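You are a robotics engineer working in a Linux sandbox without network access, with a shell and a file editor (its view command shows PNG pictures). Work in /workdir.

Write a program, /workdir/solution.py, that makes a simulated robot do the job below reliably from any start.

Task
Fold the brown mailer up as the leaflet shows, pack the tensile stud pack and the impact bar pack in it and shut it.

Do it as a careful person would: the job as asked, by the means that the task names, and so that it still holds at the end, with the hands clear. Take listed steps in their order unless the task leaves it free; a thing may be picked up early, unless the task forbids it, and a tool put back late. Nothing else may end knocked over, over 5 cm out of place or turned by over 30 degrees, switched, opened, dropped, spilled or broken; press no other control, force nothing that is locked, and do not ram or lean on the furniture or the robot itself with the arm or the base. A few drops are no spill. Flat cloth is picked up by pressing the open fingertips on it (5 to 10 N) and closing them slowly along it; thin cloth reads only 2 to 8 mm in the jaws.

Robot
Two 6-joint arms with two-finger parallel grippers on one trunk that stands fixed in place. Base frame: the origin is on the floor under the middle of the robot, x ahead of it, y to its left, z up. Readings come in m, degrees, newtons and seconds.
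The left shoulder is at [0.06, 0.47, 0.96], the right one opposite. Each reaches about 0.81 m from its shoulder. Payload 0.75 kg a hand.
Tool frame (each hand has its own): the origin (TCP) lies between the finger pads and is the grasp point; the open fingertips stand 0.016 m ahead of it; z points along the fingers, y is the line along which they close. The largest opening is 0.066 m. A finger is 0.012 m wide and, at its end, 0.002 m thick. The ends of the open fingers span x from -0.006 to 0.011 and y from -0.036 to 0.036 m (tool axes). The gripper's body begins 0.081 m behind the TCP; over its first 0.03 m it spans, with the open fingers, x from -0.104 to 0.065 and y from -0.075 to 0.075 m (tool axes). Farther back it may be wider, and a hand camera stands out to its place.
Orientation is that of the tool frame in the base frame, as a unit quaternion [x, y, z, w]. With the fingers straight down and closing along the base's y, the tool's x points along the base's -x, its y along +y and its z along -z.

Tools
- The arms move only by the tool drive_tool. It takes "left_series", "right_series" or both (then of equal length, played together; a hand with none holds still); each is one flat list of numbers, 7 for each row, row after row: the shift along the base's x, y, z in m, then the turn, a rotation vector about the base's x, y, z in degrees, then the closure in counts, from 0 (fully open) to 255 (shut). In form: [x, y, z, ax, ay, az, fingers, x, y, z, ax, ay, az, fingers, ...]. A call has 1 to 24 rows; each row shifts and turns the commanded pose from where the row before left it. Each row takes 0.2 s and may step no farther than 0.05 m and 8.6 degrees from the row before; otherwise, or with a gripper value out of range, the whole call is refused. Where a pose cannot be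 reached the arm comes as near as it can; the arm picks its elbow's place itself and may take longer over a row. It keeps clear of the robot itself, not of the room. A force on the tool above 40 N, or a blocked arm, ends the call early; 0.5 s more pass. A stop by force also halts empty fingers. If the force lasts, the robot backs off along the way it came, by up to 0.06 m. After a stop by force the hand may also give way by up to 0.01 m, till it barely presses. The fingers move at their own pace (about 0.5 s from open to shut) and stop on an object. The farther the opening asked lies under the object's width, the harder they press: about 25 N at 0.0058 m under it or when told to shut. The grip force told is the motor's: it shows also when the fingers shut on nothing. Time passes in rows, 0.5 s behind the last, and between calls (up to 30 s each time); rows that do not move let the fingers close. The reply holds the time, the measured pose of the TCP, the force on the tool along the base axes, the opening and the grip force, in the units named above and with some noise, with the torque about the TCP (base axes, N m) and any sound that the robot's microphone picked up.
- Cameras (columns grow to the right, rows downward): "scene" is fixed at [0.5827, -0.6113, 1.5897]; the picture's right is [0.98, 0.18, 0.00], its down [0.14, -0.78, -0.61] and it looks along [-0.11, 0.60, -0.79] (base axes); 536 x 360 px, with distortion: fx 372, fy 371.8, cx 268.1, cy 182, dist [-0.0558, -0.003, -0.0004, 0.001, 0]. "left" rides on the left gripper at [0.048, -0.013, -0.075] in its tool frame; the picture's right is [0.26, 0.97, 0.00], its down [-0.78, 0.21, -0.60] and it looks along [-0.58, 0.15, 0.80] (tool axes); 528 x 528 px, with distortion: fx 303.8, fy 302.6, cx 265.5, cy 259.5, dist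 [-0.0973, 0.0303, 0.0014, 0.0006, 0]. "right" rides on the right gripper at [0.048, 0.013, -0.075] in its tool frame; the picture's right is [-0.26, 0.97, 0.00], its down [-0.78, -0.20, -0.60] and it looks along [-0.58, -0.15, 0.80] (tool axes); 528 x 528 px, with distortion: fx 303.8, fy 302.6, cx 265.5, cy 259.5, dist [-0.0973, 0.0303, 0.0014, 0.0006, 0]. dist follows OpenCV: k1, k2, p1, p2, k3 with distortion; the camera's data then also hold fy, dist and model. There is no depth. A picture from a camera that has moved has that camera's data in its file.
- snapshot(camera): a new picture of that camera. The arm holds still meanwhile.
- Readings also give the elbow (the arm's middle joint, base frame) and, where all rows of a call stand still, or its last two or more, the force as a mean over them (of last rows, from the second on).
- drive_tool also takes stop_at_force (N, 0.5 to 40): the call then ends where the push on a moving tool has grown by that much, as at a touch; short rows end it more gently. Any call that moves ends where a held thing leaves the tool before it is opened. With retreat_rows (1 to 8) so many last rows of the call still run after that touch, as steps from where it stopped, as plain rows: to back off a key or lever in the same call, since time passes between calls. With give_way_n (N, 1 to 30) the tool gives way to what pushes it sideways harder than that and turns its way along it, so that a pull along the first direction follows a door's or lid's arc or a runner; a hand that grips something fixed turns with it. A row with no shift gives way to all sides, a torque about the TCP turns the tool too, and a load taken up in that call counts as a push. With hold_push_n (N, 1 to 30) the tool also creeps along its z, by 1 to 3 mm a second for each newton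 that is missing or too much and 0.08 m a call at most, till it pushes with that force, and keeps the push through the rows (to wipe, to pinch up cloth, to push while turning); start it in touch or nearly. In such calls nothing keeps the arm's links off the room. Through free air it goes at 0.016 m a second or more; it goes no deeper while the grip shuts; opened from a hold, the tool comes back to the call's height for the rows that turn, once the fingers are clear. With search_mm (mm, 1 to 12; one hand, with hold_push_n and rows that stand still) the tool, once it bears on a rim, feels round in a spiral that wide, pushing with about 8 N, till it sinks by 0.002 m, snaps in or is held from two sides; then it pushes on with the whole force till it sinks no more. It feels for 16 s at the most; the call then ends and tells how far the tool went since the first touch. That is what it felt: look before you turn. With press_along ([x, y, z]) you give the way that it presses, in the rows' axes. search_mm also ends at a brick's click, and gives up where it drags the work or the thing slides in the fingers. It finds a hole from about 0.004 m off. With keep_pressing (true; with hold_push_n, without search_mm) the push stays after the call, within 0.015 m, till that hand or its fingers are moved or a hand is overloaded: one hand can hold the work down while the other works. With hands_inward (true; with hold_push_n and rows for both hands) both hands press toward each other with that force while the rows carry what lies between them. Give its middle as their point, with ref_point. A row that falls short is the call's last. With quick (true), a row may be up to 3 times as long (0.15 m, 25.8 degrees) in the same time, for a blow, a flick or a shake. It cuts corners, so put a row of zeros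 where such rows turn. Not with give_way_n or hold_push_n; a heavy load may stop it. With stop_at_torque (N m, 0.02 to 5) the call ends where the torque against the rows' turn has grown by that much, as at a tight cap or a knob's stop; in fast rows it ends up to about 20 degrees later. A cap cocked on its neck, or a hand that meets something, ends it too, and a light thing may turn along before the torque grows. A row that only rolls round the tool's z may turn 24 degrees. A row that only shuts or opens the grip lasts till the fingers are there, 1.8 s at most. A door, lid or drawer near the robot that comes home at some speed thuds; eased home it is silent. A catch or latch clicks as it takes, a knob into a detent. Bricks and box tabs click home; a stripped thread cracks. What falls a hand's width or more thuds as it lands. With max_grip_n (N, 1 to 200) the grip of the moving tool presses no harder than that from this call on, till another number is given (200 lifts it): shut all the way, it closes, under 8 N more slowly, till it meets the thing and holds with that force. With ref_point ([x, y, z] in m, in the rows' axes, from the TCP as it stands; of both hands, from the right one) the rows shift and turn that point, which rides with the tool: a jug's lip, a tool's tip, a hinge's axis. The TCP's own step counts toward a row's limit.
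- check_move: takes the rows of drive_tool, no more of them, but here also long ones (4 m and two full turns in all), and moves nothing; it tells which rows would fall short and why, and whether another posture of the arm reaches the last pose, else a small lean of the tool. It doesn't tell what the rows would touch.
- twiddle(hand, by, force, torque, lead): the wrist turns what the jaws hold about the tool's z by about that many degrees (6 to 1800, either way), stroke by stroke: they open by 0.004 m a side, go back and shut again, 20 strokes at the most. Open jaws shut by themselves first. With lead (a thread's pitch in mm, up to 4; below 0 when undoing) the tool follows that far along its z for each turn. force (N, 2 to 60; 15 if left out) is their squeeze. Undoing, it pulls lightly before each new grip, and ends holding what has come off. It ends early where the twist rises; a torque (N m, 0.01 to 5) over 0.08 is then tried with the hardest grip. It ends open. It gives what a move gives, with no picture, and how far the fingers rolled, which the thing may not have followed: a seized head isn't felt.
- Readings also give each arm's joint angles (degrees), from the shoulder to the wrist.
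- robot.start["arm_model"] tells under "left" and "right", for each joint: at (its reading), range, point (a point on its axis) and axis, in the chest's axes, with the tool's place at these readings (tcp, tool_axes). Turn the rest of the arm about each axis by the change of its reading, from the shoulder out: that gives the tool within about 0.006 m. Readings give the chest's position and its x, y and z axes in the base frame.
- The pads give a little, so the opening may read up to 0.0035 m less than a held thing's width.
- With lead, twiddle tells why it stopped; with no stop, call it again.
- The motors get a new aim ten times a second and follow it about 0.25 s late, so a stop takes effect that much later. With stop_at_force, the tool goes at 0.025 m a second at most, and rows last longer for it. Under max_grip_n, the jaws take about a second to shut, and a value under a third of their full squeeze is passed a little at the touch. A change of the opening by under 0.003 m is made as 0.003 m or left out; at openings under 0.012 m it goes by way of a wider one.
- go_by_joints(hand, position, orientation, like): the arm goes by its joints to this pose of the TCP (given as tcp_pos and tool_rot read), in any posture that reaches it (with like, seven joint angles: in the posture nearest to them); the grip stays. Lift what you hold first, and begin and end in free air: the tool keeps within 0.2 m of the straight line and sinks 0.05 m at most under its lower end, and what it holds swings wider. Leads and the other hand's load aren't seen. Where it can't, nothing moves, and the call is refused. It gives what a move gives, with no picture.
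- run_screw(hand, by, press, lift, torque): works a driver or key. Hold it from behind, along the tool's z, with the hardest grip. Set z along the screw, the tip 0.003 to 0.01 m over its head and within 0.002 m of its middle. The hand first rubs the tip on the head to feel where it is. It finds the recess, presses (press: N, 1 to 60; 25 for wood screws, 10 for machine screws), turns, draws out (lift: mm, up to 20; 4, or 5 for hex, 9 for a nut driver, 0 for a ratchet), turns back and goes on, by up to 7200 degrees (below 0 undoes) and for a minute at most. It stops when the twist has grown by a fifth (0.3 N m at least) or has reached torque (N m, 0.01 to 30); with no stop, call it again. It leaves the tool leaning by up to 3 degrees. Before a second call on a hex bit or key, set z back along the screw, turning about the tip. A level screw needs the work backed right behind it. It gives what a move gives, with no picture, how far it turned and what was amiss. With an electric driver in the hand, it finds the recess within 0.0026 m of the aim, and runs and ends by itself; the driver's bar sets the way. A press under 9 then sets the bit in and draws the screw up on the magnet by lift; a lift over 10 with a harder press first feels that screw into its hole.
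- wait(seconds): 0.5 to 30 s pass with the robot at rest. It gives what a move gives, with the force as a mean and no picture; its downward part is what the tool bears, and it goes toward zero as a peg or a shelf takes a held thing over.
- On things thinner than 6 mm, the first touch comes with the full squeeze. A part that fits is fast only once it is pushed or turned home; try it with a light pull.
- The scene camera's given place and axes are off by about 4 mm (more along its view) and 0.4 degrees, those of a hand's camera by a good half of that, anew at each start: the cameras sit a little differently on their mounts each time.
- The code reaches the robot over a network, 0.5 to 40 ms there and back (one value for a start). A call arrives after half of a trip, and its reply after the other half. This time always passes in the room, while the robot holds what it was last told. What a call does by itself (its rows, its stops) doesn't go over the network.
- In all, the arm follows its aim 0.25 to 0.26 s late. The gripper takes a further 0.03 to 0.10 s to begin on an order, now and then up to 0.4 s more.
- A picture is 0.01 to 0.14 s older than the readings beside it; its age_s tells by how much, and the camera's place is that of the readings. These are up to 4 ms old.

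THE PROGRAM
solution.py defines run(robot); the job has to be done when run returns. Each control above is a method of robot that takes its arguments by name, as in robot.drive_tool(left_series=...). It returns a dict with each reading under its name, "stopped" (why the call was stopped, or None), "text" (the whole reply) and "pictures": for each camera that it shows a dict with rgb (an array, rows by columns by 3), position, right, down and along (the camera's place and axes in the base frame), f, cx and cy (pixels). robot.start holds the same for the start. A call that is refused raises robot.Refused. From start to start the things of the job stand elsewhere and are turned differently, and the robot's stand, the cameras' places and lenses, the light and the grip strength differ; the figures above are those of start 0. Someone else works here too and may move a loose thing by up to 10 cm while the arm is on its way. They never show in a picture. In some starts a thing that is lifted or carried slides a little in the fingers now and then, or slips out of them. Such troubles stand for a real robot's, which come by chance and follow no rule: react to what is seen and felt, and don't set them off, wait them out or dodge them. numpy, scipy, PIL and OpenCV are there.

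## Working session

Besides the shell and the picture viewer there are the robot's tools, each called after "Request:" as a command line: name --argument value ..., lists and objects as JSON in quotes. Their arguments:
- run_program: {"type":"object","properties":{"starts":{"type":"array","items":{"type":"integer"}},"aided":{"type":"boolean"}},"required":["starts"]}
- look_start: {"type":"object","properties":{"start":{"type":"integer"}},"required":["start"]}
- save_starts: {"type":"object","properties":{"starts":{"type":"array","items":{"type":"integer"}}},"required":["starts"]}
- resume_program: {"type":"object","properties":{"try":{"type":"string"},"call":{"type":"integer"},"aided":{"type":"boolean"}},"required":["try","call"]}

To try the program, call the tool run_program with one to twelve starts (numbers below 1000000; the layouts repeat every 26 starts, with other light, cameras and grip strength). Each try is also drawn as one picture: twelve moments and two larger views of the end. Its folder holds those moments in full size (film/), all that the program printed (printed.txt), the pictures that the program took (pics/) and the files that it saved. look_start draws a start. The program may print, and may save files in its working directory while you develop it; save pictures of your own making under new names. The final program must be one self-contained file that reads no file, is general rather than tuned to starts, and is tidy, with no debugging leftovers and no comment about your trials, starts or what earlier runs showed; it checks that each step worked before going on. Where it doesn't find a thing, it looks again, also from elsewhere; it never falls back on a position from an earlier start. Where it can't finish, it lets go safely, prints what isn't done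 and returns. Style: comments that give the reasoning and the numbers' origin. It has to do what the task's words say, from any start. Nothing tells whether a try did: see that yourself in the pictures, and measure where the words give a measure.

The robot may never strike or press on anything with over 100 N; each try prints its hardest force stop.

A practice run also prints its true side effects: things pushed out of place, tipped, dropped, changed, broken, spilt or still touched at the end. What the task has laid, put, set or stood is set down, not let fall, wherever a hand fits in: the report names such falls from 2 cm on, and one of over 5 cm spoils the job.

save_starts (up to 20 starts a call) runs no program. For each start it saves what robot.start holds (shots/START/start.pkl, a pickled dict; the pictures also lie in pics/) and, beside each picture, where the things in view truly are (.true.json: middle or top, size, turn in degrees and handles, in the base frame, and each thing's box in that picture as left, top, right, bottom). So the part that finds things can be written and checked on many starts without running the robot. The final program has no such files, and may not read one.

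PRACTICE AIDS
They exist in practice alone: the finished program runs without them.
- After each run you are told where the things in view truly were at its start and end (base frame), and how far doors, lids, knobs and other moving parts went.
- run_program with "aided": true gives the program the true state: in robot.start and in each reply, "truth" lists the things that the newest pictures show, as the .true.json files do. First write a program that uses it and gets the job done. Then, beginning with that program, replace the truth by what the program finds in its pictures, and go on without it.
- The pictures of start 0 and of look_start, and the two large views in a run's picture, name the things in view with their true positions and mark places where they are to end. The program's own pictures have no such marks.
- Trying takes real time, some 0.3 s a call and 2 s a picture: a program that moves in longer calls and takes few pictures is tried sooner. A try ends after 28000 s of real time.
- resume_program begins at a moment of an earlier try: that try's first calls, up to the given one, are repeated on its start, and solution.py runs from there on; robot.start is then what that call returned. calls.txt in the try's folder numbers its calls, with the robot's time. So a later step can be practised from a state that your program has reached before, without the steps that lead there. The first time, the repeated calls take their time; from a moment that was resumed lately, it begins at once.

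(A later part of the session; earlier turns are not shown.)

```bash
cd /workdir; ls -la . src dev; wc -l src/*.py dev/*.py
```

```text
.:
total 196
drwxr-xr-x  11 agent agent   4096 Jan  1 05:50 .
drwxr-xr-x  22 root  root    4096 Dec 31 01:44 ..
drwxr-xr-x   2 agent agent   4096 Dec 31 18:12 __pycache__
-rw-r--r--   1 agent agent    377 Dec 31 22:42 b.sh
-rw-r--r--   1 agent agent    470 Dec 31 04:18 crop.sh
drwxr-xr-x   2 agent agent   4096 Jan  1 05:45 dev
-rw-r--r--   1 agent agent    645 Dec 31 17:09 ed.py
-rw-r--r--   1 agent agent    162 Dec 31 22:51 l.sh
-rw-r--r--   1 agent agent     93 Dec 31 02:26 last.sh
-rw-r--r--   1 agent agent    204 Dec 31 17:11 lg.sh
-rw-r--r--   1 agent agent      0 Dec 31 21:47 log.txt
-rw-r--r--   1 agent agent    707 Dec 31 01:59 mont.py
drwxr-xr-x  10 agent agent   4096 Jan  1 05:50 old
drwxr-xr-x   2 agent agent   4096 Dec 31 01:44 pics
drwxr-xr-x 194 agent agent   4096 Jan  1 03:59 runs
drwxr-xr-x  42 agent agent   4096 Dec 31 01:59 shots
-rw-r--r--   1 agent agent 104497 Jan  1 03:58 solution.py
drwxr-xr-x   2 agent agent   4096 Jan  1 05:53 src
drwxr-xr-x   3 agent agent   4096 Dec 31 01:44 start0
-rw-r--r--   1 agent agent    419 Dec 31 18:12 sum.sh
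drwxr-xr-x   2 agent agent   4096 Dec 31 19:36 view

dev:
total 476
drwxr-xr-x  2 agent agent  4096 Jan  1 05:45 .
drwxr-xr-x 11 agent agent  4096 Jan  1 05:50 ..
-rw-r--r--  1 agent agent   822 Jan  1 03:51 boards.pkl
-rw-r--r--  1 agent agent  1020 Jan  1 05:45 boardtrack.py
-rw-r--r--  1 agent agent 11881 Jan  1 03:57 bot.py
-rw-r--r--  1 agent agent  1266 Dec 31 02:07 cal1.py
-rw-r--r--  1 agent agent  2357 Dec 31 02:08 cal2.py
-rw-r--r--  1 agent agent  1992 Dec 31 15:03 cal3.py
-rw-r--r--  1 agent agent  1447 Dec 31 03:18 col.py
-rw-r--r--  1 agent agent  1667 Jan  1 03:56 dry.py
-rw-r--r--  1 agent agent  1572 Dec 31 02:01 e1.py
-rw-r--r--  1 agent agent  1067 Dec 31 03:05 e10.py
-rw-r--r--  1 agent agent  1454 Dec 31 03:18 e11.py
-rw-r--r--  1 agent agent  1467 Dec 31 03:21 e12.py
-rw-r--r--  1 agent agent  1775 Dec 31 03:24 e13.py
-rw-r--r--  1 agent agent  2374 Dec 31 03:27 e14.py
-rw-r--r--  1 agent agent  1938 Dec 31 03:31 e15.py
-rw-r--r--  1 agent agent   752 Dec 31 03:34 e16.py
-rw-r--r--  1 agent agent  1278 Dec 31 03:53 e17.py
-rw-r--r--  1 agent agent   696 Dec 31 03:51 e18.py
-rw-r--r--  1 agent agent   410 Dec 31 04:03 e19.py
-rw-r--r--  1 agent agent   818 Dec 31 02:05 e2.py
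-rw-r--r--  1 agent agent   145 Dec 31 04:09 e20.py
-rw-r--r--  1 agent agent  1131 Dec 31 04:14 e21.py
-rw-r--r--  1 agent agent  1510 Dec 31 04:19 e22.py
-rw-r--r--  1 agent agent   140 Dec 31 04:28 e23.py
-rw-r--r--  1 agent agent  1176 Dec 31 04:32 e24.py
-rw-r--r--  1 agent agent   385 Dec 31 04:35 e25.py
-rw-r--r--  1 agent agent   466 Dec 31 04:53 e26.py
-rw-r--r--  1 agent agent   805 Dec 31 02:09 e3.py
-rw-r--r--  1 agent agent   457 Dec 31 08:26 e30.py
-rw-r--r--  1 agent agent   578 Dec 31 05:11 e31.py
-rw-r--r--  1 agent agent  1306 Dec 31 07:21 e32.py
-rw-r--r--  1 agent agent   981 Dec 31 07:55 e33.py
-rw-r--r--  1 agent agent   277 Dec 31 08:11 e34.py
-rw-r--r--  1 agent agent  1302 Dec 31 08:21 e35.py
-rw-r--r--  1 agent agent   916 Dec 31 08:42 e36.py
-rw-r--r--  1 agent agent   915 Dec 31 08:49 e37.py
-rw-r--r--  1 agent agent   774 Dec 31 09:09 e38.py
-rw-r--r--  1 agent agent   188 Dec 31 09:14 e39.py
-rw-r--r--  1 agent agent  1076 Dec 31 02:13 e4.py
-rw-r--r--  1 agent agent   591 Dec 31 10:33 e40.py
-rw-r--r--  1 agent agent  1024 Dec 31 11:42 e41.py
-rw-r--r--  1 agent agent  1534 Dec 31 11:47 e42.py
-rw-r--r--  1 agent agent  1286 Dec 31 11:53 e43.py
-rw-r--r--  1 agent agent   509 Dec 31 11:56 e44.py
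-rw-r--r--  1 agent agent  2140 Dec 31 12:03 e45.py
-rw-r--r--  1 agent agent    54 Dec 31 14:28 e46.py
-rw-r--r--  1 agent agent  1175 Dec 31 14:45 e47.py
-rw-r--r--  1 agent agent  1426 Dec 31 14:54 e48.py
-rw-r--r--  1 agent agent   717 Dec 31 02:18 e5.py
-rw-r--r--  1 agent agent    44 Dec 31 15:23 e50.py
-rw-r--r--  1 agent agent   833 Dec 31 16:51 e51.py
-rw-r--r--  1 agent agent   222 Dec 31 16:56 e52.py
-rw-r--r--  1 agent agent   159 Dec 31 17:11 e53.py
-rw-r--r--  1 agent agent    52 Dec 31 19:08 e54.py
-rw-r--r--  1 agent agent    68 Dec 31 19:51 e55.py
-rw-r--r--  1 agent agent    76 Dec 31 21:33 e56.py
-rw-r--r--  1 agent agent   165 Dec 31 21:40 e57.py
-rw-r--r--  1 agent agent   472 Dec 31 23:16 e58.py
-rw-r--r--  1 agent agent   802 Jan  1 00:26 e59.py
-rw-r--r--  1 agent agent  1025 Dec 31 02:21 e6.py
-rw-r--r--  1 agent agent  1276 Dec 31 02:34 e7.py
-rw-r--r--  1 agent agent  1661 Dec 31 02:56 e8.py
-rw-r--r--  1 agent agent  1809 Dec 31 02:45 e9.py
-rw-r--r--  1 agent agent  1014 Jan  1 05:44 edge.py
-rw-r--r--  1 agent agent  4921 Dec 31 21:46 geo.py
-rw-r--r--  1 agent agent   839 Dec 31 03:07 handview.py
-rw-r--r--  1 agent agent  1654 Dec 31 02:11 id1.py
-rw-r--r--  1 agent agent   561 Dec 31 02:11 id2.py
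-rw-r--r--  1 agent agent  1254 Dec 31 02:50 id3.py
-rw-r--r--  1 agent agent  1703 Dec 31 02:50 id4.py
-rw-r--r--  1 agent agent  1752 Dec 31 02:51 id5.py
-rw-r--r--  1 agent agent 13690 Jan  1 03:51 job.py
-rw-r--r--  1 agent agent  2269 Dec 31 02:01 lib0.py
-rw-r--r--  1 agent agent  8389 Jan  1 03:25 look.py
-rw-r--r--  1 agent agent   801 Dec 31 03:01 maps.py
-rw-r--r--  1 agent agent   951 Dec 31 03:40 maps2.py
-rw-r--r--  1 agent agent  2321 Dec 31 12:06 maps3.py
-rw-r--r--  1 agent agent  4368 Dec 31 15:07 mats.pkl
-rw-r--r--  1 agent agent  1361 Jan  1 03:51 off.py
-rw-r--r--  1 agent agent 28707 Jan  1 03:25 ops.py
-rw-r--r--  1 agent agent  3766 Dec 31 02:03 outline.py
-rw-r--r--  1 agent agent 10544 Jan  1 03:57 packs.py
-rw-r--r--  1 agent agent  4853 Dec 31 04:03 plan.py
-rw-r--r--  1 agent agent 10556 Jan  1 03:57 plan2.py
-rw-r--r--  1 agent agent 10937 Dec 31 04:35 prim.py
-rw-r--r--  1 agent agent  1021 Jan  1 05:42 regress.py
-rw-r--r--  1 agent agent   890 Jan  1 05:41 relook.py
-rw-r--r--  1 agent agent   707 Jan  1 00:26 res.py
-rw-r--r--  1 agent agent 11284 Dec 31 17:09 see.py
-rw-r--r--  1 agent agent  3774 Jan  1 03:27 stage.py
-rw-r--r--  1 agent agent   972 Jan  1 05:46 t1.py
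-rw-r--r--  1 agent agent   546 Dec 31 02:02 util.py

src:
total 100
drwxr-xr-x  2 agent agent  4096 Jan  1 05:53 .
drwxr-xr-x 11 agent agent  4096 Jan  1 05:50 ..
-rw-r--r--  1 agent agent 10483 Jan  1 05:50 a_geometry.py
-rw-r--r--  1 agent agent 21483 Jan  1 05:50 b_robot.py
-rw-r--r--  1 agent agent 19071 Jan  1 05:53 c_planner.py
-rw-r--r--  1 agent agent 17083 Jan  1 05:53 d_vision.py
-rw-r--r--  1 agent agent 13672 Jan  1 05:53 e_looking.py
   289 src/a_geometry.py
   416 src/b_robot.py
   376 src/c_planner.py
   331 src/d_vision.py
   271 src/e_looking.py
    11 dev/boardtrack.py
   170 dev/bot.py
    22 dev/cal1.py
    38 dev/cal2.py
    29 dev/cal3.py
    21 dev/col.py
    29 dev/dry.py
    20 dev/e1.py
    16 dev/e10.py
    23 dev/e11.py
    25 dev/e12.py
    25 dev/e13.py
    34 dev/e14.py
    26 dev/e15.py
    12 dev/e16.py
    15 dev/e17.py
    11 dev/e18.py
     5 dev/e19.py
    14 dev/e2.py
     3 dev/e20.py
    15 dev/e21.py
    14 dev/e22.py
     3 dev/e23.py
    13 dev/e24.py
     5 dev/e25.py
     7 dev/e26.py
    14 dev/e3.py
     5 dev/e30.py
     8 dev/e31.py
    15 dev/e32.py
    10 dev/e33.py
     5 dev/e34.py
    14 dev/e35.py
     9 dev/e36.py
    10 dev/e37.py
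    11 dev/e38.py
     3 dev/e39.py
    14 dev/e4.py
     9 dev/e40.py
    12 dev/e41.py
    17 dev/e42.py
    13 dev/e43.py
     5 dev/e44.py
    17 dev/e45.py
     2 dev/e46.py
    14 dev/e47.py
    17 dev/e48.py
    11 dev/e5.py
     2 dev/e50.py
    15 dev/e51.py
     2 dev/e52.py
     4 dev/e53.py
     2 dev/e54.py
     2 dev/e55.py
     2 dev/e56.py
     2 dev/e57.py
     5 dev/e58.py
    13 dev/e59.py
    12 dev/e6.py
    17 dev/e7.py
    22 dev/e8.py
    30 dev/e9.py
    10 dev/edge.py
    82 dev/geo.py
    13 dev/handview.py
    21 dev/id1.py
     9 dev/id2.py
    18 dev/id3.py
    23 dev/id4.py
    28 dev/id5.py
   161 dev/job.py
    42 dev/lib0.py
    94 dev/look.py
    14 dev/maps.py
    15 dev/maps2.py
    31 dev/maps3.py
    19 dev/off.py
   360 dev/ops.py
    63 dev/outline.py
   127 dev/packs.py
    69 dev/plan.py
   135 dev/plan2.py
   135 dev/prim.py
    20 dev/regress.py
    15 dev/relook.py
    11 dev/res.py
   130 dev/see.py
    43 dev/stage.py
    15 dev/t1.py
    10 dev/util.py
  4367 total
```

```bash
cd /workdir; cat src/a_geometry.py src/b_robot.py
```

```text
"""Folds a roll-end mailer, packs two specimen packs into it and shuts it.

The job in outline:
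  1. Both hand cameras look at the flat blank from many postures, which calibrates the arms against it.
  2. The packs are brought to where the right hand can take them later.
  3. The mailer is folded in the leaflet's order: front and back wall, ears, double side walls. Flat card can't be
     pinched, so each flap is first pried up by friction on its edge while the other hand holds the base down. Card
     springs back, so each crease is folded well past its place and held there.
  4. The packs are set down in the box, the wings and the tuck flap go in, and the lid is pressed home.

A model of the mailer (its pose and the angle of each crease) is fitted to new pictures after every step. A step
counts as done only when that fit says so, and is repeated otherwise.

Units are mm, degrees and newtons. Poses are 4 x 4 matrices in the robot's base frame. The "box frame" lies in the
middle of the mailer's base panel, with x to its right, y towards its lid and z up.
"""
import copy
import re
from collections import namedtuple

import cv2
import numpy as np
from numpy.linalg import norm
from scipy import ndimage
from scipy.optimize import least_squares
from scipy.spatial.transform import Rotation


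class Setback(Exception):
    """A move was stopped or couldn't be planned, or a check failed."""


def need(condition, reason):
    if not condition:
        raise Setback(reason)


def attempt(action, *args, **options):
    """Runs an action that may fail without harm, and tells whether it went through."""
    try:
        action(*args, **options)
    except Setback:
        return False
    return True


def repeat_until(done, action, tries, reason):
    for _ in range(tries):
        if done():
            return
        action()
    need(done(), reason)


# ----------------------------------------------------------------------------------------------------------------------
# Geometry
# ----------------------------------------------------------------------------------------------------------------------

EX, EY, EZ = np.eye(3)
ZERO = np.zeros(3)
LEVEL = EX + EY  # a factor that drops a vector's height
IDENTITY = np.eye(4)


def vec(*values):
    return np.array(values, float)


def unit(v):
    return np.asarray(v, float) / norm(v)


def sin(degrees):
    return np.sin(np.radians(degrees))


def cos(degrees):
    return np.cos(np.radians(degrees))


def wrap(angle, span):
    return (angle + span / 2) % span - span / 2


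def outside(value, low=-np.inf, high=np.inf):
    """By how much a value lies outside a range."""
    return np.maximum(np.maximum(low - value, value - high), 0)


def grid(*ranges):
    return np.stack(np.meshgrid(*[np.arange(*r) for r in ranges]), -1).reshape(-1, len(ranges)).astype(float)


def rot(turn):
    return Rotation.from_rotvec(np.radians(turn)).as_matrix()


def rotvec(R):
    return np.degrees(Rotation.from_matrix(R).as_rotvec())


def spin(axis, angles):
    """Rotation matrices about one axis for a whole array of angles."""
    K = np.cross(np.eye(3), axis)
    return np.eye(3) + sin(angles)[..., None, None] * K + (1 - cos(angles))[..., None, None] * (K @ K)


def nearest_rotation(M):
    U, _, V = np.linalg.svd(M)
    return U @ V


def frame(z, y):
    """The orientation with this z axis whose y axis comes closest to y."""
    z = unit(z)
    y = unit(y - z * np.dot(y, z))
    return np.column_stack([np.cross(y, z), y, z])


def pose(R, position):
    T = np.eye(4)
    T[:3, :3], T[:3, 3] = R, position
    return T


def poses(R, positions):
    T = np.tile(IDENTITY, (*R.shape[:-2], 1, 1))
    T[..., :3, :3], T[..., :3, 3] = R, positions
    return T


def shift(offset):
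    return pose(np.eye(3), offset)


def upright(position, yaw):
    return pose(rot(EZ * yaw), position)


def about(point, turn):
    R = rot(turn)
    return pose(R, point - R @ np.asarray(point, float))


def inverse(T):
    return pose(T[:3, :3].T, -T[:3, :3].T @ T[:3, 3])


def apply(T, points):
    return np.asarray(points, float) @ T[:3, :3].T + T[:3, 3]


def difference(A, B):
    """The shift and the turn that lead from pose A to pose B, as six numbers."""
    return np.r_[(B - A)[:3, 3], rotvec(B[:3, :3] @ A[:3, :3].T)]


def between(A, B, share):
    step = share * difference(A, B)
    return pose(rot(step[3:]) @ A[:3, :3], A[:3, 3] + step[:3])


def distance(A, B):
    return norm((A - B)[:3, 3])


def yaw_of(T):
    return np.degrees(np.arctan2(T[1, 0], T[0, 0]))


def heading(azimuth):
    return vec(cos(azimuth), sin(azimuth), 0)


def arc(centre, radius, angle, out, off=0.):
    """A point of a flap that lies along `out` when flat and is raised by `angle`; `off` leads out of its underside."""
    return centre + radius * (cos(angle) * out + sin(angle) * EZ) + off * (sin(angle) * out - cos(angle) * EZ)


def box_gap(points, T, half_size):
    """Signed distances of points from a cuboid."""
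    d = abs((points - T[:3, 3]) @ T[:3, :3]) - half_size
    return norm(np.maximum(d, 0), axis=-1) + np.minimum(d.max(-1), 0)


def rectangle(size):
    return vec((-1, -1), (1, -1), (1, 1), (-1, 1)) * size[:2] / 2


# ----------------------------------------------------------------------------------------------------------------------
# The mailer. All sizes are measured on the flat blank, in the box frame; a crease's angle is 0 when it lies flat.
# ----------------------------------------------------------------------------------------------------------------------

SKIN = 1.4  # half the card's thickness: the model's panels are mid-planes
BASE_X, BASE_Y = 98.3, 61.5  # half the base panel
EAR_X, TOP_X, INNER_X, SIDE_END = 94.9, 157.4, 164.1, 221.7  # creases of a side, and its free edge
FRONT_END, LID_Y, TUCK_Y = 120.4, 120.6, 240.1  # free edge of the front wall; creases of the lid and the tuck flap
WALL_HEIGHT = 59.1

Panel = namedtuple('Panel', 'parent crease axis outline')


class Side:
    """The left or right end of the mailer, with its panels' names and the hand that folds it."""

    def __init__(self, hand, sign):
        self.hand, self.sign, self.out = hand, sign, sign * EX
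        self.front_ear, self.back_ear, self.wing = hand + ' front ear', hand + ' back ear', hand + ' wing'
        self.ears = (self.back_ear, self.front_ear)
        self.walls = self.outer, self.top, self.inner = hand + ' outer wall', hand + ' wall top', hand + ' inner wall'
        # The double wall's three creases when it is rolled in, and when it has sprung open again.
        self.rolled = dict(zip(self.walls, (90., 81., 99.)))
        self.sprung = dict(zip(self.walls, (50., 55., 48.)))


LEFT, RIGHT = SIDES = Side('left', -1), Side('right', 1)


def blank_panels():
    def panel(parent, crease, out, outline):
        return Panel(parent, vec(*crease, 0), np.cross(vec(*out, 0), EZ), np.array(outline, float))

    def mirrored(half):
        return half + [(-x, y) for x, y in half[::-1]]

    front = [(95.3, -BASE_Y), (95.3, -FRONT_END), (10.5, -FRONT_END), (9.1, -115.2), (5.3, -111.3)]
    tuck = [(82.5, TUCK_Y), (82.5, 270.6), (80.8, 279), (76.1, 286.2), (68.9, 290.9), (60.5, 292.6)]
    ear = vec((EAR_X, 64.3), (149, 64.3), (152.5, 68), (152.5, 102.5), (128, 116.5), (EAR_X, 118.7))
    outer = vec((BASE_X, -63), (TOP_X, -63), (TOP_X, 63), (BASE_X, 63))
    top = vec((TOP_X, -59.7), (INNER_X, -59.7), (INNER_X, 59.7), (TOP_X, 59.7))
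    inner = vec((INNER_X, -59.7), (SIDE_END, -56.5), (SIDE_END, 56.5), (INNER_X, 59.7))
    wing = vec((87, 123), (100, 125), (110, 131.5), (120, 142.5), (130, 157.5), (137.2, 173), (137.2, 215.8),
               (87, 233.7))
    panels = {'base': panel(None, (0, 0), (1, 0), mirrored([(BASE_X, -BASE_Y), (BASE_X, BASE_Y)])),
              'front': panel('base', (0, -BASE_Y), (0, -1), mirrored(front)),
              'back': panel('base', (0, BASE_Y), (0, 1), mirrored([(95.3, BASE_Y), (95.3, LID_Y)])),
              'lid': panel('back', (0, LID_Y), (0, 1), mirrored([(87.3, LID_Y), (87.3, TUCK_Y)])),
              'tuck': panel('lid', (0, TUCK_Y), (0, 1), mirrored(tuck))}
    for side in SIDES:
        for name, parent, x, outline in ((side.front_ear, 'front', EAR_X, ear * (1, -1)),
                                         (side.back_ear, 'back', EAR_X, ear), (side.outer, 'base', BASE_X, outer),
                                         (side.top, side.outer, TOP_X, top), (side.inner, side.top, INNER_X, inner),
                                         (side.wing, 'lid', 87, wing)):
            panels[name] = panel(parent, (side.sign * x, 0), (side.sign, 0), outline * (side.sign, 1))
    return panels


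PANELS = blank_panels()
CREASES = tuple(PANELS)[1:]  # each crease has the name of the panel that it carries
EARS = RIGHT.ears + LEFT.ears
WINGS = (LEFT.wing, RIGHT.wing)
COVER = ('back', 'lid', 'tuck') + WINGS
SLOTS = [vec((89.6, 19.6), (93.7, 19.6), (93.7, 44.8), (89.6, 44.8)) * (sx, sy) for sx in (-1, 1) for sy in (-1, 1)]


def panel_poses(angles, box=IDENTITY):
    T = {'base': box}
    for name in CREASES:
        panel = PANELS[name]
        T[name] = T[panel.parent] @ about(panel.crease, panel.axis * angles.get(name, 0.))
    return T


def outer_face(angles, name, x, y, gap=0.):
    """Where the blank's point (x, y) on a panel's outer face has got to, and the direction that folds the panel."""
    T = panel_poses(angles)[name]
    return apply(T, (x, y, -SKIN - gap)), T[:3, 2]


def fill_points(outline, rim_step=7., inner_step=16.):
    """Points along a polygon's rim and, more sparsely, inside it."""
    points = [a + (b - a) * u for a, b in zip(outline, np.roll(outline, -1, 0))
              for u in np.arange(0, 1, 1 / np.ceil(norm(b - a) / rim_step))]
    low, high = outline.min(0) + inner_step / 2, outline.max(0)
    points += [(x, y) for x in np.arange(low[0], high[0], inner_step) for y in np.arange(low[1], high[1], inner_step)
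               if cv2.pointPolygonTest(outline.astype(np.float32), (x, y), True) > 4]
    return np.c_[points, np.zeros(len(points))]


PANEL_POINTS = {name: fill_points(panel.outline) for name, panel in PANELS.items()}


def card_points(box, angles, names=CREASES):
    """Points on those parts of these panels that stand off the bench and so can be in a hand's way."""
    T = panel_poses(angles)
    points = np.vstack([np.zeros((0, 3))] + [apply(T[name], PANEL_POINTS[name]) for name in names])
    return apply(box, points[points[:, 2] > 4])


# ----------------------------------------------------------------------------------------------------------------------
# The arms
# ----------------------------------------------------------------------------------------------------------------------

HANDS = ('left', 'right')
OTHER = {'left': 'right', 'right': 'left'}
SHOULDER = {'left': vec(60, 470, 960), 'right': vec(60, -470, 960)}
JOINTS = [0, 1, 3, 4, 5, 6]  # of the seven joints in the readings, the third never moves
OPEN = 66.
TIP = vec(4.5, 0, 16)  # the middle between the fingertips, in the tool frame
DOWN = frame(-EZ, EY)
PARK = {'left': pose(DOWN, (330, 300, 1020)), 'right': pose(DOWN, (330, -300, 1020))}  # clear of the scene camera's view

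# The servos act as springs with dry friction. These figures per joint are fitted to how far the joints trail their aim.
STIFFNESS = vec(1.45, 4.6, 4.3, .5, 1.25, .2)  # N m per degree
SAG = vec(0, .118, .132, .36, .36, 0)  # degrees per N m of the links' weight
FRICTION = vec(.305, .219, .391, .111, .096, .324)  # degrees of lag without load
LOAD_FRICTION = vec(0, .4, .11, .3, .26, 0)  # more degrees of lag for each degree of sag
SERVO_NOISE = vec(.09, .1, .15, .2, .17, .22)  # degrees that this model leaves unexplained


def closure_for(opening):
    return float(np.clip(255 * (1 - opening / OPEN), 0, 255))


class Chain:
    """An arm's kinematics, from robot.start['arm_model']."""

    def __init__(self, model, chest):
        self.zero = np.array(model['at'])[JOINTS]
        self.limits = np.array(model['range'])[JOINTS]
        self.points = np.array(model['point'])[JOINTS] * 1000 + chest
        self.axes = np.array([unit(model['axis'][j]) for j in JOINTS])
        self.tool = pose(nearest_rotation(np.array(model['tool_axes']).T), np.array(model['tcp']) * 1000 + chest)

    def moved(self, T):
        chain = copy.copy(self)
        chain.points, chain.axes, chain.tool = apply(T, self.points), self.axes @ T[:3, :3].T, T @ self.tool
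        return chain

    def links(self, q):
        """The tool's pose, and a point on and the direction of each joint's axis."""
        T, points, axes = IDENTITY, [], []
        for point, axis, angle in zip(self.points, self.axes, q - self.zero):
            points.append(apply(T, point))
            axes.append(T[:3, :3] @ axis)
            T = T @ about(point, axis * angle)
        return T @ self.tool, np.array(points), np.array(axes)

    def pose(self, q):
        return self.links(q)[0]

    def jacobian(self, q):
        T, points, axes = self.links(q)
        return T, np.vstack([np.radians(np.cross(axes, T[:3, 3] - points).T), axes.T])

    def levers(self, q, point):
        """Each joint's torque (N m) for a newton along x, y and z at a point of the tool."""
        T, points, axes = self.links(q)
        return np.cross(axes, apply(T, point) - points) / 1000

    def weight_torques(self, q):
        """Upper arm, forearm and hand count as point masses of 0.8, 1.11 and 1.12 kg."""
        T, points, axes = self.links(q)
        upper = unit(points[2] - points[1])
        masses = ((points[1] + 226 * upper - 24 * np.cross(axes[1], upper), .8, 1),
                  (points[2] + (points[4] - points[2]) * .49, 1.11, 2), (apply(T, (0, 0, -106)), 1.12, 5))
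        return sum((np.cross(centre - points, -EZ * 9.81e-3 * mass) * axes).sum(1) * (np.arange(6) <= last_joint)
                   for centre, mass, last_joint in masses)

    def solve(self, target, q):
        """The joint angles near q that reach the target, and the error that is left."""
        for _ in range(60):
            T, J = self.jacobian(q)
            error = difference(T, target)
            if abs(error).max() < 1e-3:
                break
            step = np.linalg.solve(J.T @ J + 1e-4 * np.eye(6), J.T @ error)
            q = q + step / max(1, abs(step).max() / 15)
        return q, abs(error).max()

    def postures(self, T):
        """Closed form for many tool poses at once: joint angles, wrist and elbow points, and the reach to spare."""
        tool, points, axes = self.links(np.zeros(6))
        shoulder, ahead = points[1], np.cross(axes[1], EZ)
        upper, fore = points[2] - shoulder, points[4] - points[2]
        a, b = norm(upper), norm(fore)
        wrist = T[:, :3, :3] @ apply(inverse(tool), points[4]) + T[:, :3, 3]
        d = wrist - shoulder
        azimuth = np.degrees(np.arctan2(d @ axes[1], d @ ahead))
        level = np.hypot(d @ axes[1], d @ ahead)
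        span, dip = np.hypot(level, d[:, 2]), np.arctan2(-d[:, 2], level)
< truncated lines 382-413 >
...elf.adrift = False  # whether `sent` has become uncertain
        # A Kalman filter for each joint follows its bias (degrees) and its friction (a factor on the model's).
        self.servo = np.c_[np.zeros(6), np.ones(6)]
        self.servo_cov = np.tile(np.diag([.2, .25]) ** 2, (6, 1, 1))
        self.friction = FRICTION
        self.q_stuck = self.q  # where each joint last came to rest
        self.direction, self.stroke, self.travelled = np.zeros(6), np.zeros(6), 0.

    def read(self, reply):
        """Takes in the readings. The joint angles are rounded, so the finer pose reading refines them."""
        R = Rotation.from_quat(reply[self.hand + '_tool_rot']).as_matrix()
        self.reported = pose(R, np.array(reply[self.hand + '_tcp_pos']) * 1000)
        q = np.array(reply[self.hand + '_joint angles'])[JOINTS]
        T, J = self.nominal.jacobian(q)
        weight = vec(10, 10, 10, 15, 15, 15)  # one over the readings' steps, like the 30 of the joints below
        J = J * weight[:, None]
        self.q = q + np.linalg.solve(J.T @ J + 30 ** 2 * np.eye(6), J.T @ (difference(T, self.reported) * weight))
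        self.opening, self.squeeze = reply[self.hand + '_grip_width'] * 1000, reply[self.hand + '_grip_force']

    @property
    def pose(self):
        return self.chain.pose(self.q + self.offset)

    @property
    def goal(self):
        return self.chain.pose(self.q_goal + self.offset)

    @property
    def goal_opening(self):
        return OPEN * (1 - self.closure / 255)

    @property
    def miss(self):
        return norm(apply(self.pose, TIP) - apply(self.goal, TIP))

    @property
    def force(self):
        """The force exerted, from the joints' deflection. Each joint counts by how well its friction is known."""
        weight = 1 / (STIFFNESS * vec(.15, .5, .4, .3, .25, .3))
        levers = self.chain.levers(self.q + self.offset, self.point) * weight[:, None]
        return self.push + np.linalg.lstsq(levers, STIFFNESS * (self.q_goal - self.q) * weight, rcond=None)[0]

    def row_to_pose(self, T):
        q, error = self.chain.solve(T, self.q_goal + self.offset)
        q = q - self.offset
        need(error < .5 and not outside(q, *self.chain.limits.T).any(), f'the {self.hand} arm cannot reach there')
        return self.row_to_joints(q)

    def row_to_joints(self, q):
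        """Friction opposes each joint's last motion, so this keeps track of its direction."""
        step = q - self.q_stuck
        moves = abs(step) > (.03, .03, .04, .1, .1, .2)
        direction = np.where(moves, np.sign(step), self.direction)
        self.stroke = np.where(direction == self.direction, self.stroke, 0) + abs(step) * moves
        self.direction, self.q_stuck = direction, np.where(moves, q, self.q_stuck)
        self.travelled += abs(q - self.q_goal)[:5].max()
        self.q_goal = q
        return self.row()

    def row(self):
        """The commanded pose and closure that bring about the present goal and push."""
        q = self.q_goal + self.offset
        give = self.chain.levers(q, self.point) @ self.push / STIFFNESS
        sag = -SAG * self.chain.weight_torques(q)
        self.friction = self.direction * (FRICTION + LOAD_FRICTION * abs(sag + give * SAG * STIFFNESS))
        self.command = self.nominal.pose(self.q_goal + sag + self.servo[:, 0] + self.friction * self.servo[:, 1] + give)
        return self.same_row()

    def same_row(self):
        return self.command, self.closure

    def halt(self):
        """At a stop the robot drops its command and holds the arm where it is."""
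        self.sent = self.nominal.pose(self.q - SAG * self.chain.weight_torques(self.q + self.offset))
        self.adrift = True

    def rest(self):
        self.q_goal = self.q_stuck = self.q
        self.push, self.stroke, self.command = ZERO, np.zeros(6), self.sent

    def learn(self):
        """Updates the servo model after a move through free air."""
        self.adrift |= bool(self.miss > 14 or abs(self.servo[:, 0]).max() > 1.5)  # more than friction explains
        if not self.adrift:
            self.servo_cov[:, 0, 0] += min(self.travelled, 60) * .0005 + .0002  # the bias changes with the posture
            self.travelled = 0.
            for j in np.flatnonzero(self.stroke > .3):  # only a joint that has broken loose shows its friction
                H, P = vec(1, self.friction[j]), self.servo_cov[j]
                gain = P @ H / (H @ P @ H + SERVO_NOISE[j] ** 2)
                self.servo[j] += gain * np.clip(self.q_goal[j] - self.q[j], -.8, .8)
                P -= np.outer(gain, H @ P)
        self.q_stuck, self.stroke = self.q, np.zeros(6)

    def anchor(self, T):
        """Starts afresh from a commanded pose that is known exactly."""
        self.sent, self.adrift = T, False
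        self.rest()
        self.servo[:, 0] = self.servo_cov[:, 0] = self.servo_cov[:, :, 0] = 0
        self.servo_cov[:, 0, 0] = .2 ** 2


# ----------------------------------------------------------------------------------------------------------------------
# The robot and what it knows of its workplace
# ----------------------------------------------------------------------------------------------------------------------

BENCH_HEIGHT = 741.4  # of the blank's mid-plane, as a first guess for the calibration
MAT_SIZE = vec(400, 400)
BOARD_SIZE = vec(150, 200, 10)
BENCH_EDGE, BENCH_END = -235, 600  # y and x of the bench's edges from the middle of the mat, which is square to them
ROWS_PER_CALL, ROW_SHIFT, ROW_TURN, ROW_TIME = 24, 49., 8.5, .2  # just within the limits of drive_tool

Goal = namedtuple('Goal', 'pose force opening', defaults=(None, None))  # a force is in the box frame; None keeps it
Solid = namedtuple('Solid', 'pose half_size')


class Cell:
    def __init__(self, robot):
        self.robot = robot
        self.arms = {hand: Arm(hand, robot.start) for hand in HANDS}
        self.scene_correction = IDENTITY  # leads from the scene camera's given pose to its calibrated one
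        self.box = upright((0, 0, BENCH_HEIGHT), 0)
        self.angles = dict.fromkeys(CREASES, 0.)
        self.mat = self.board = self.board_home = None  # poses of their top faces
        self.board_pushed = ZERO
        self.packs = []
        self.latched = set()  # the sides whose tabs are home, by their hands
        self.clicks = 0
        self.tab_presses = 0
        self.lid_pressed = False
        self.holder = None  # the hand that holds the mailer while the other works, and its downward push
        self.carrying = False
        # After a stop by force the step goes on more gently, after a row that fell short with wider margins.
        self.ease, self.wariness = 1., 0

    def lying_at(self, x, y, yaw):
        return upright((x, y, self.box[2, 3]), yaw)

    def angles_with(self, changes):
        return {**self.angles, **changes}

    def tall_things(self):
        """The leaflet's stand rises from just behind the mat and leans back by 25 degrees."""
        if self.mat is None:
            return []
        return [Solid(self.mat @ pose(rot(-25 * EX), (0, 216, 0)) @ shift((0, 50, 148)), vec(300, 50, 150))]

    def low_things(self):
        if self.board is None:
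            return []
        board = Solid(self.board @ shift(-EZ * BOARD_SIZE / 2), BOARD_SIZE / 2)
        return [board] + [pack.solid for pack in self.packs if pack.seen and not pack.packed]

    def call(self, control, **arguments):
        reply = getattr(self.robot, control)(**arguments)
        if 'left_tcp_pos' in reply:
            for arm in self.arms.values():
                arm.read(reply)
        self.clicks += sum(line.count('click') for line in reply['text'].split('\n') if line.startswith('heard'))
        return reply

    def wait(self, seconds):
        self.call('wait', seconds=seconds)

    def drive(self, rows, **options):
        """Plays each hand's rows (commanded pose, closure), cut into steps and calls of the allowed size."""
        paths = {hand: [(self.arms[hand].sent, 0)] for hand in rows}
        length = 0
        for row in zip(*rows.values()):
            steps = np.array([difference(path[-1][0], T) for path, (T, _) in zip(paths.values(), row)])
            parts = int(max(norm(steps[:, :3], axis=1).max() / ROW_SHIFT, norm(steps[:, 3:], axis=1).max() / ROW_TURN))
            parts += 1
            length += parts
            for path, (T, closure) in zip(paths.values(), row):
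                path += [(between(path[-1][0], T, (k + 1) / parts), closure) for k in range(parts)]
        for first in range(0, length, ROWS_PER_CALL):
            last = min(first + ROWS_PER_CALL, length)
            series = {hand + '_series': self.series(path[first:last + 1]) for hand, path in paths.items()}
            reply = self.call('drive_tool', **series, **options)
            for hand, path in paths.items():
                self.arms[hand].sent = path[last][0]
            left_over = self.after_stop(reply, paths, first, length) or self.after_shortfall(reply, paths, first)
            if left_over:
                return self.drive(left_over, **options)

    @staticmethod
    def series(path):
        return [float(x) for (A, _), (B, closure) in zip(path, path[1:])
                for x in (*(difference(A, B) / (1000, 1000, 1000, 1, 1, 1)).round(7), closure)]

    def after_stop(self, reply, paths, first, length):
        """Card that slides out from between the jaws also stops a call; then the remaining rows are returned."""
        reason = reply['stopped']
        if not reason:
            return None
        for arm in self.arms.values():
            arm.halt()
        if 'held thing' in reason and not self.carrying:
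            k = min(first + int(re.search(r'row (\d+)', reason)[1]) + 1, length)
            return {hand: paths[hand][k:] if hand in paths else [arm.same_row()] * (length + 1 - k)
                    for hand, arm in self.arms.items()}
        for arm in self.arms.values():
            arm.rest()
        self.ease = max(.7, self.ease * .87)
        raise Setback(reason.split(';')[0])

    def after_shortfall(self, reply, paths, first):
        """A row that falls short ends its call. Near a joint limit that is slight, and the remaining rows follow."""
        shortfalls = re.findall(r'(left|right) hand out of reach[^(]*\(row (\d+): ([^;]*); '
                                r'short by ([\d.]+) m and ([\d.]+) deg', reply['text'])
        if not shortfalls:
            return None
        k = first + int(shortfalls[0][1])
        for hand, path in paths.items():
            self.arms[hand].sent = path[k][0]
        slight = True
        for hand, _, why, metres, degrees in shortfalls:
            arm = self.arms[hand]
            back = difference(arm.sent, paths[hand][k - 1][0])
            way, turn = (v * min(1, most / (norm(v) + 1e-9))
                         for v, most in ((back[:3], float(metres) * 1000), (back[3:], float(degrees))))
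            arm.sent, arm.adrift = pose(rot(turn) @ arm.sent[:3, :3], arm.sent[:3, 3] + way), True
            slight &= 'posture' in why and float(metres) < .004 and float(degrees) < 7
        if slight:
            return {hand: path[k + 1:] for hand, path in paths.items()}
        for hand in paths:
            self.arms[hand].rest()
        self.wariness += 6
        raise Setback('a row fell short: ' + shortfalls[0][2])

    def move(self, goals, speed=150., turn=30., hold=0, free=False):
        """Moves each hand's working point straight from goal to goal. `free` says that it ends touching nothing."""
        rows = {hand: [] for hand in goals}
        for leg in zip(*goals.values()):
            legs = [(self.arms[hand], self.arms[hand].goal, goal) for hand, goal in zip(goals, leg)]
            seconds = max(max(norm(apply(goal.pose, TIP) - apply(start, TIP)) / speed,
                              norm(difference(start, goal.pose)[3:]) / turn) for _, start, goal in legs)
            count = max(1, int(np.ceil(seconds / ROW_TIME - 1e-6)))
            for arm, start, goal in legs:
                push, closure, point = arm.push, arm.closure, shift(arm.point)
                for share in np.arange(1, count + 1) / count:
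                    if goal.force is not None:
                        arm.push = push + share * (self.box[:3, :3] @ goal.force - push)
                    if goal.opening is not None:
                        arm.closure = closure + share * (closure_for(goal.opening) - closure)
                    T = between(start @ point, goal.pose @ point, share) @ inverse(point)
                    rows[arm.hand].append(arm.row_to_pose(T))
                    if self.holder and self.holder[0] not in goals:
                        # The holder takes up most of the sideways push, and the mat's friction the rest.
                        holder = self.arms[self.holder[0]]
                        holder.push = -EZ * self.holder[1] - .7 * arm.push * LEVEL
                        rows.setdefault(holder.hand, []).append(holder.row())
        self.drive({hand: row + [self.arms[hand].same_row()] * hold for hand, row in rows.items()})
        if free:
            for hand in goals:
                self.arms[hand].learn()

    def anchor(self, hand):
        """Rows are relative, so a doubt about the commanded pose stays until go_by_joints sets it outright."""
        arm = self.arms[hand]
        here = arm.reported
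        for way in (EZ * 15, -here[:3, 2] * 30, (EZ + unit(SHOULDER[hand] - here[:3, 3])) * 30):
            T = shift(way) @ here
            try:
                self.call('go_by_joints', hand=hand, position=(T[:3, 3] / 1000).tolist(),
                          orientation=Rotation.from_matrix(T[:3, :3]).as_quat().tolist(),
                          like=np.insert(arm.q, 2, 0).tolist())
            except self.robot.Refused:
                continue
            return arm.anchor(T)

    def hand_camera(self, hand, T, opening=OPEN):
        """A hand's camera with the tool at T, and what hides its view."""
        arm, other = self.arms[hand], self.arms[OTHER[hand]]
        camera = copy.copy(arm.camera)
        camera.hand, camera.pose = hand, T @ arm.camera_mount
        camera.clear_pixels = pixels_beside_fingers(camera, T, opening)
        camera.blockers = swept_balls(other, [(other.pose, other.opening)])
        return camera

    def snapshot(self, name):
        picture = self.call('snapshot', camera=name)['pictures'][name]
        if name in self.arms:
            arm = self.arms[name]
            camera = self.hand_camera(name, arm.pose, arm.opening)
            camera.q = arm.q
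        else:
            camera = Camera(picture)
            camera.pose = self.scene_correction @ camera.pose
            camera.blockers = np.vstack([swept_balls(arm, [(arm.pose, arm.opening)]) for arm in self.arms.values()])
        camera.image = cv2.GaussianBlur(picture['rgb'].astype(np.float32), (0, 0), .7)  # against the grain
        return camera
```

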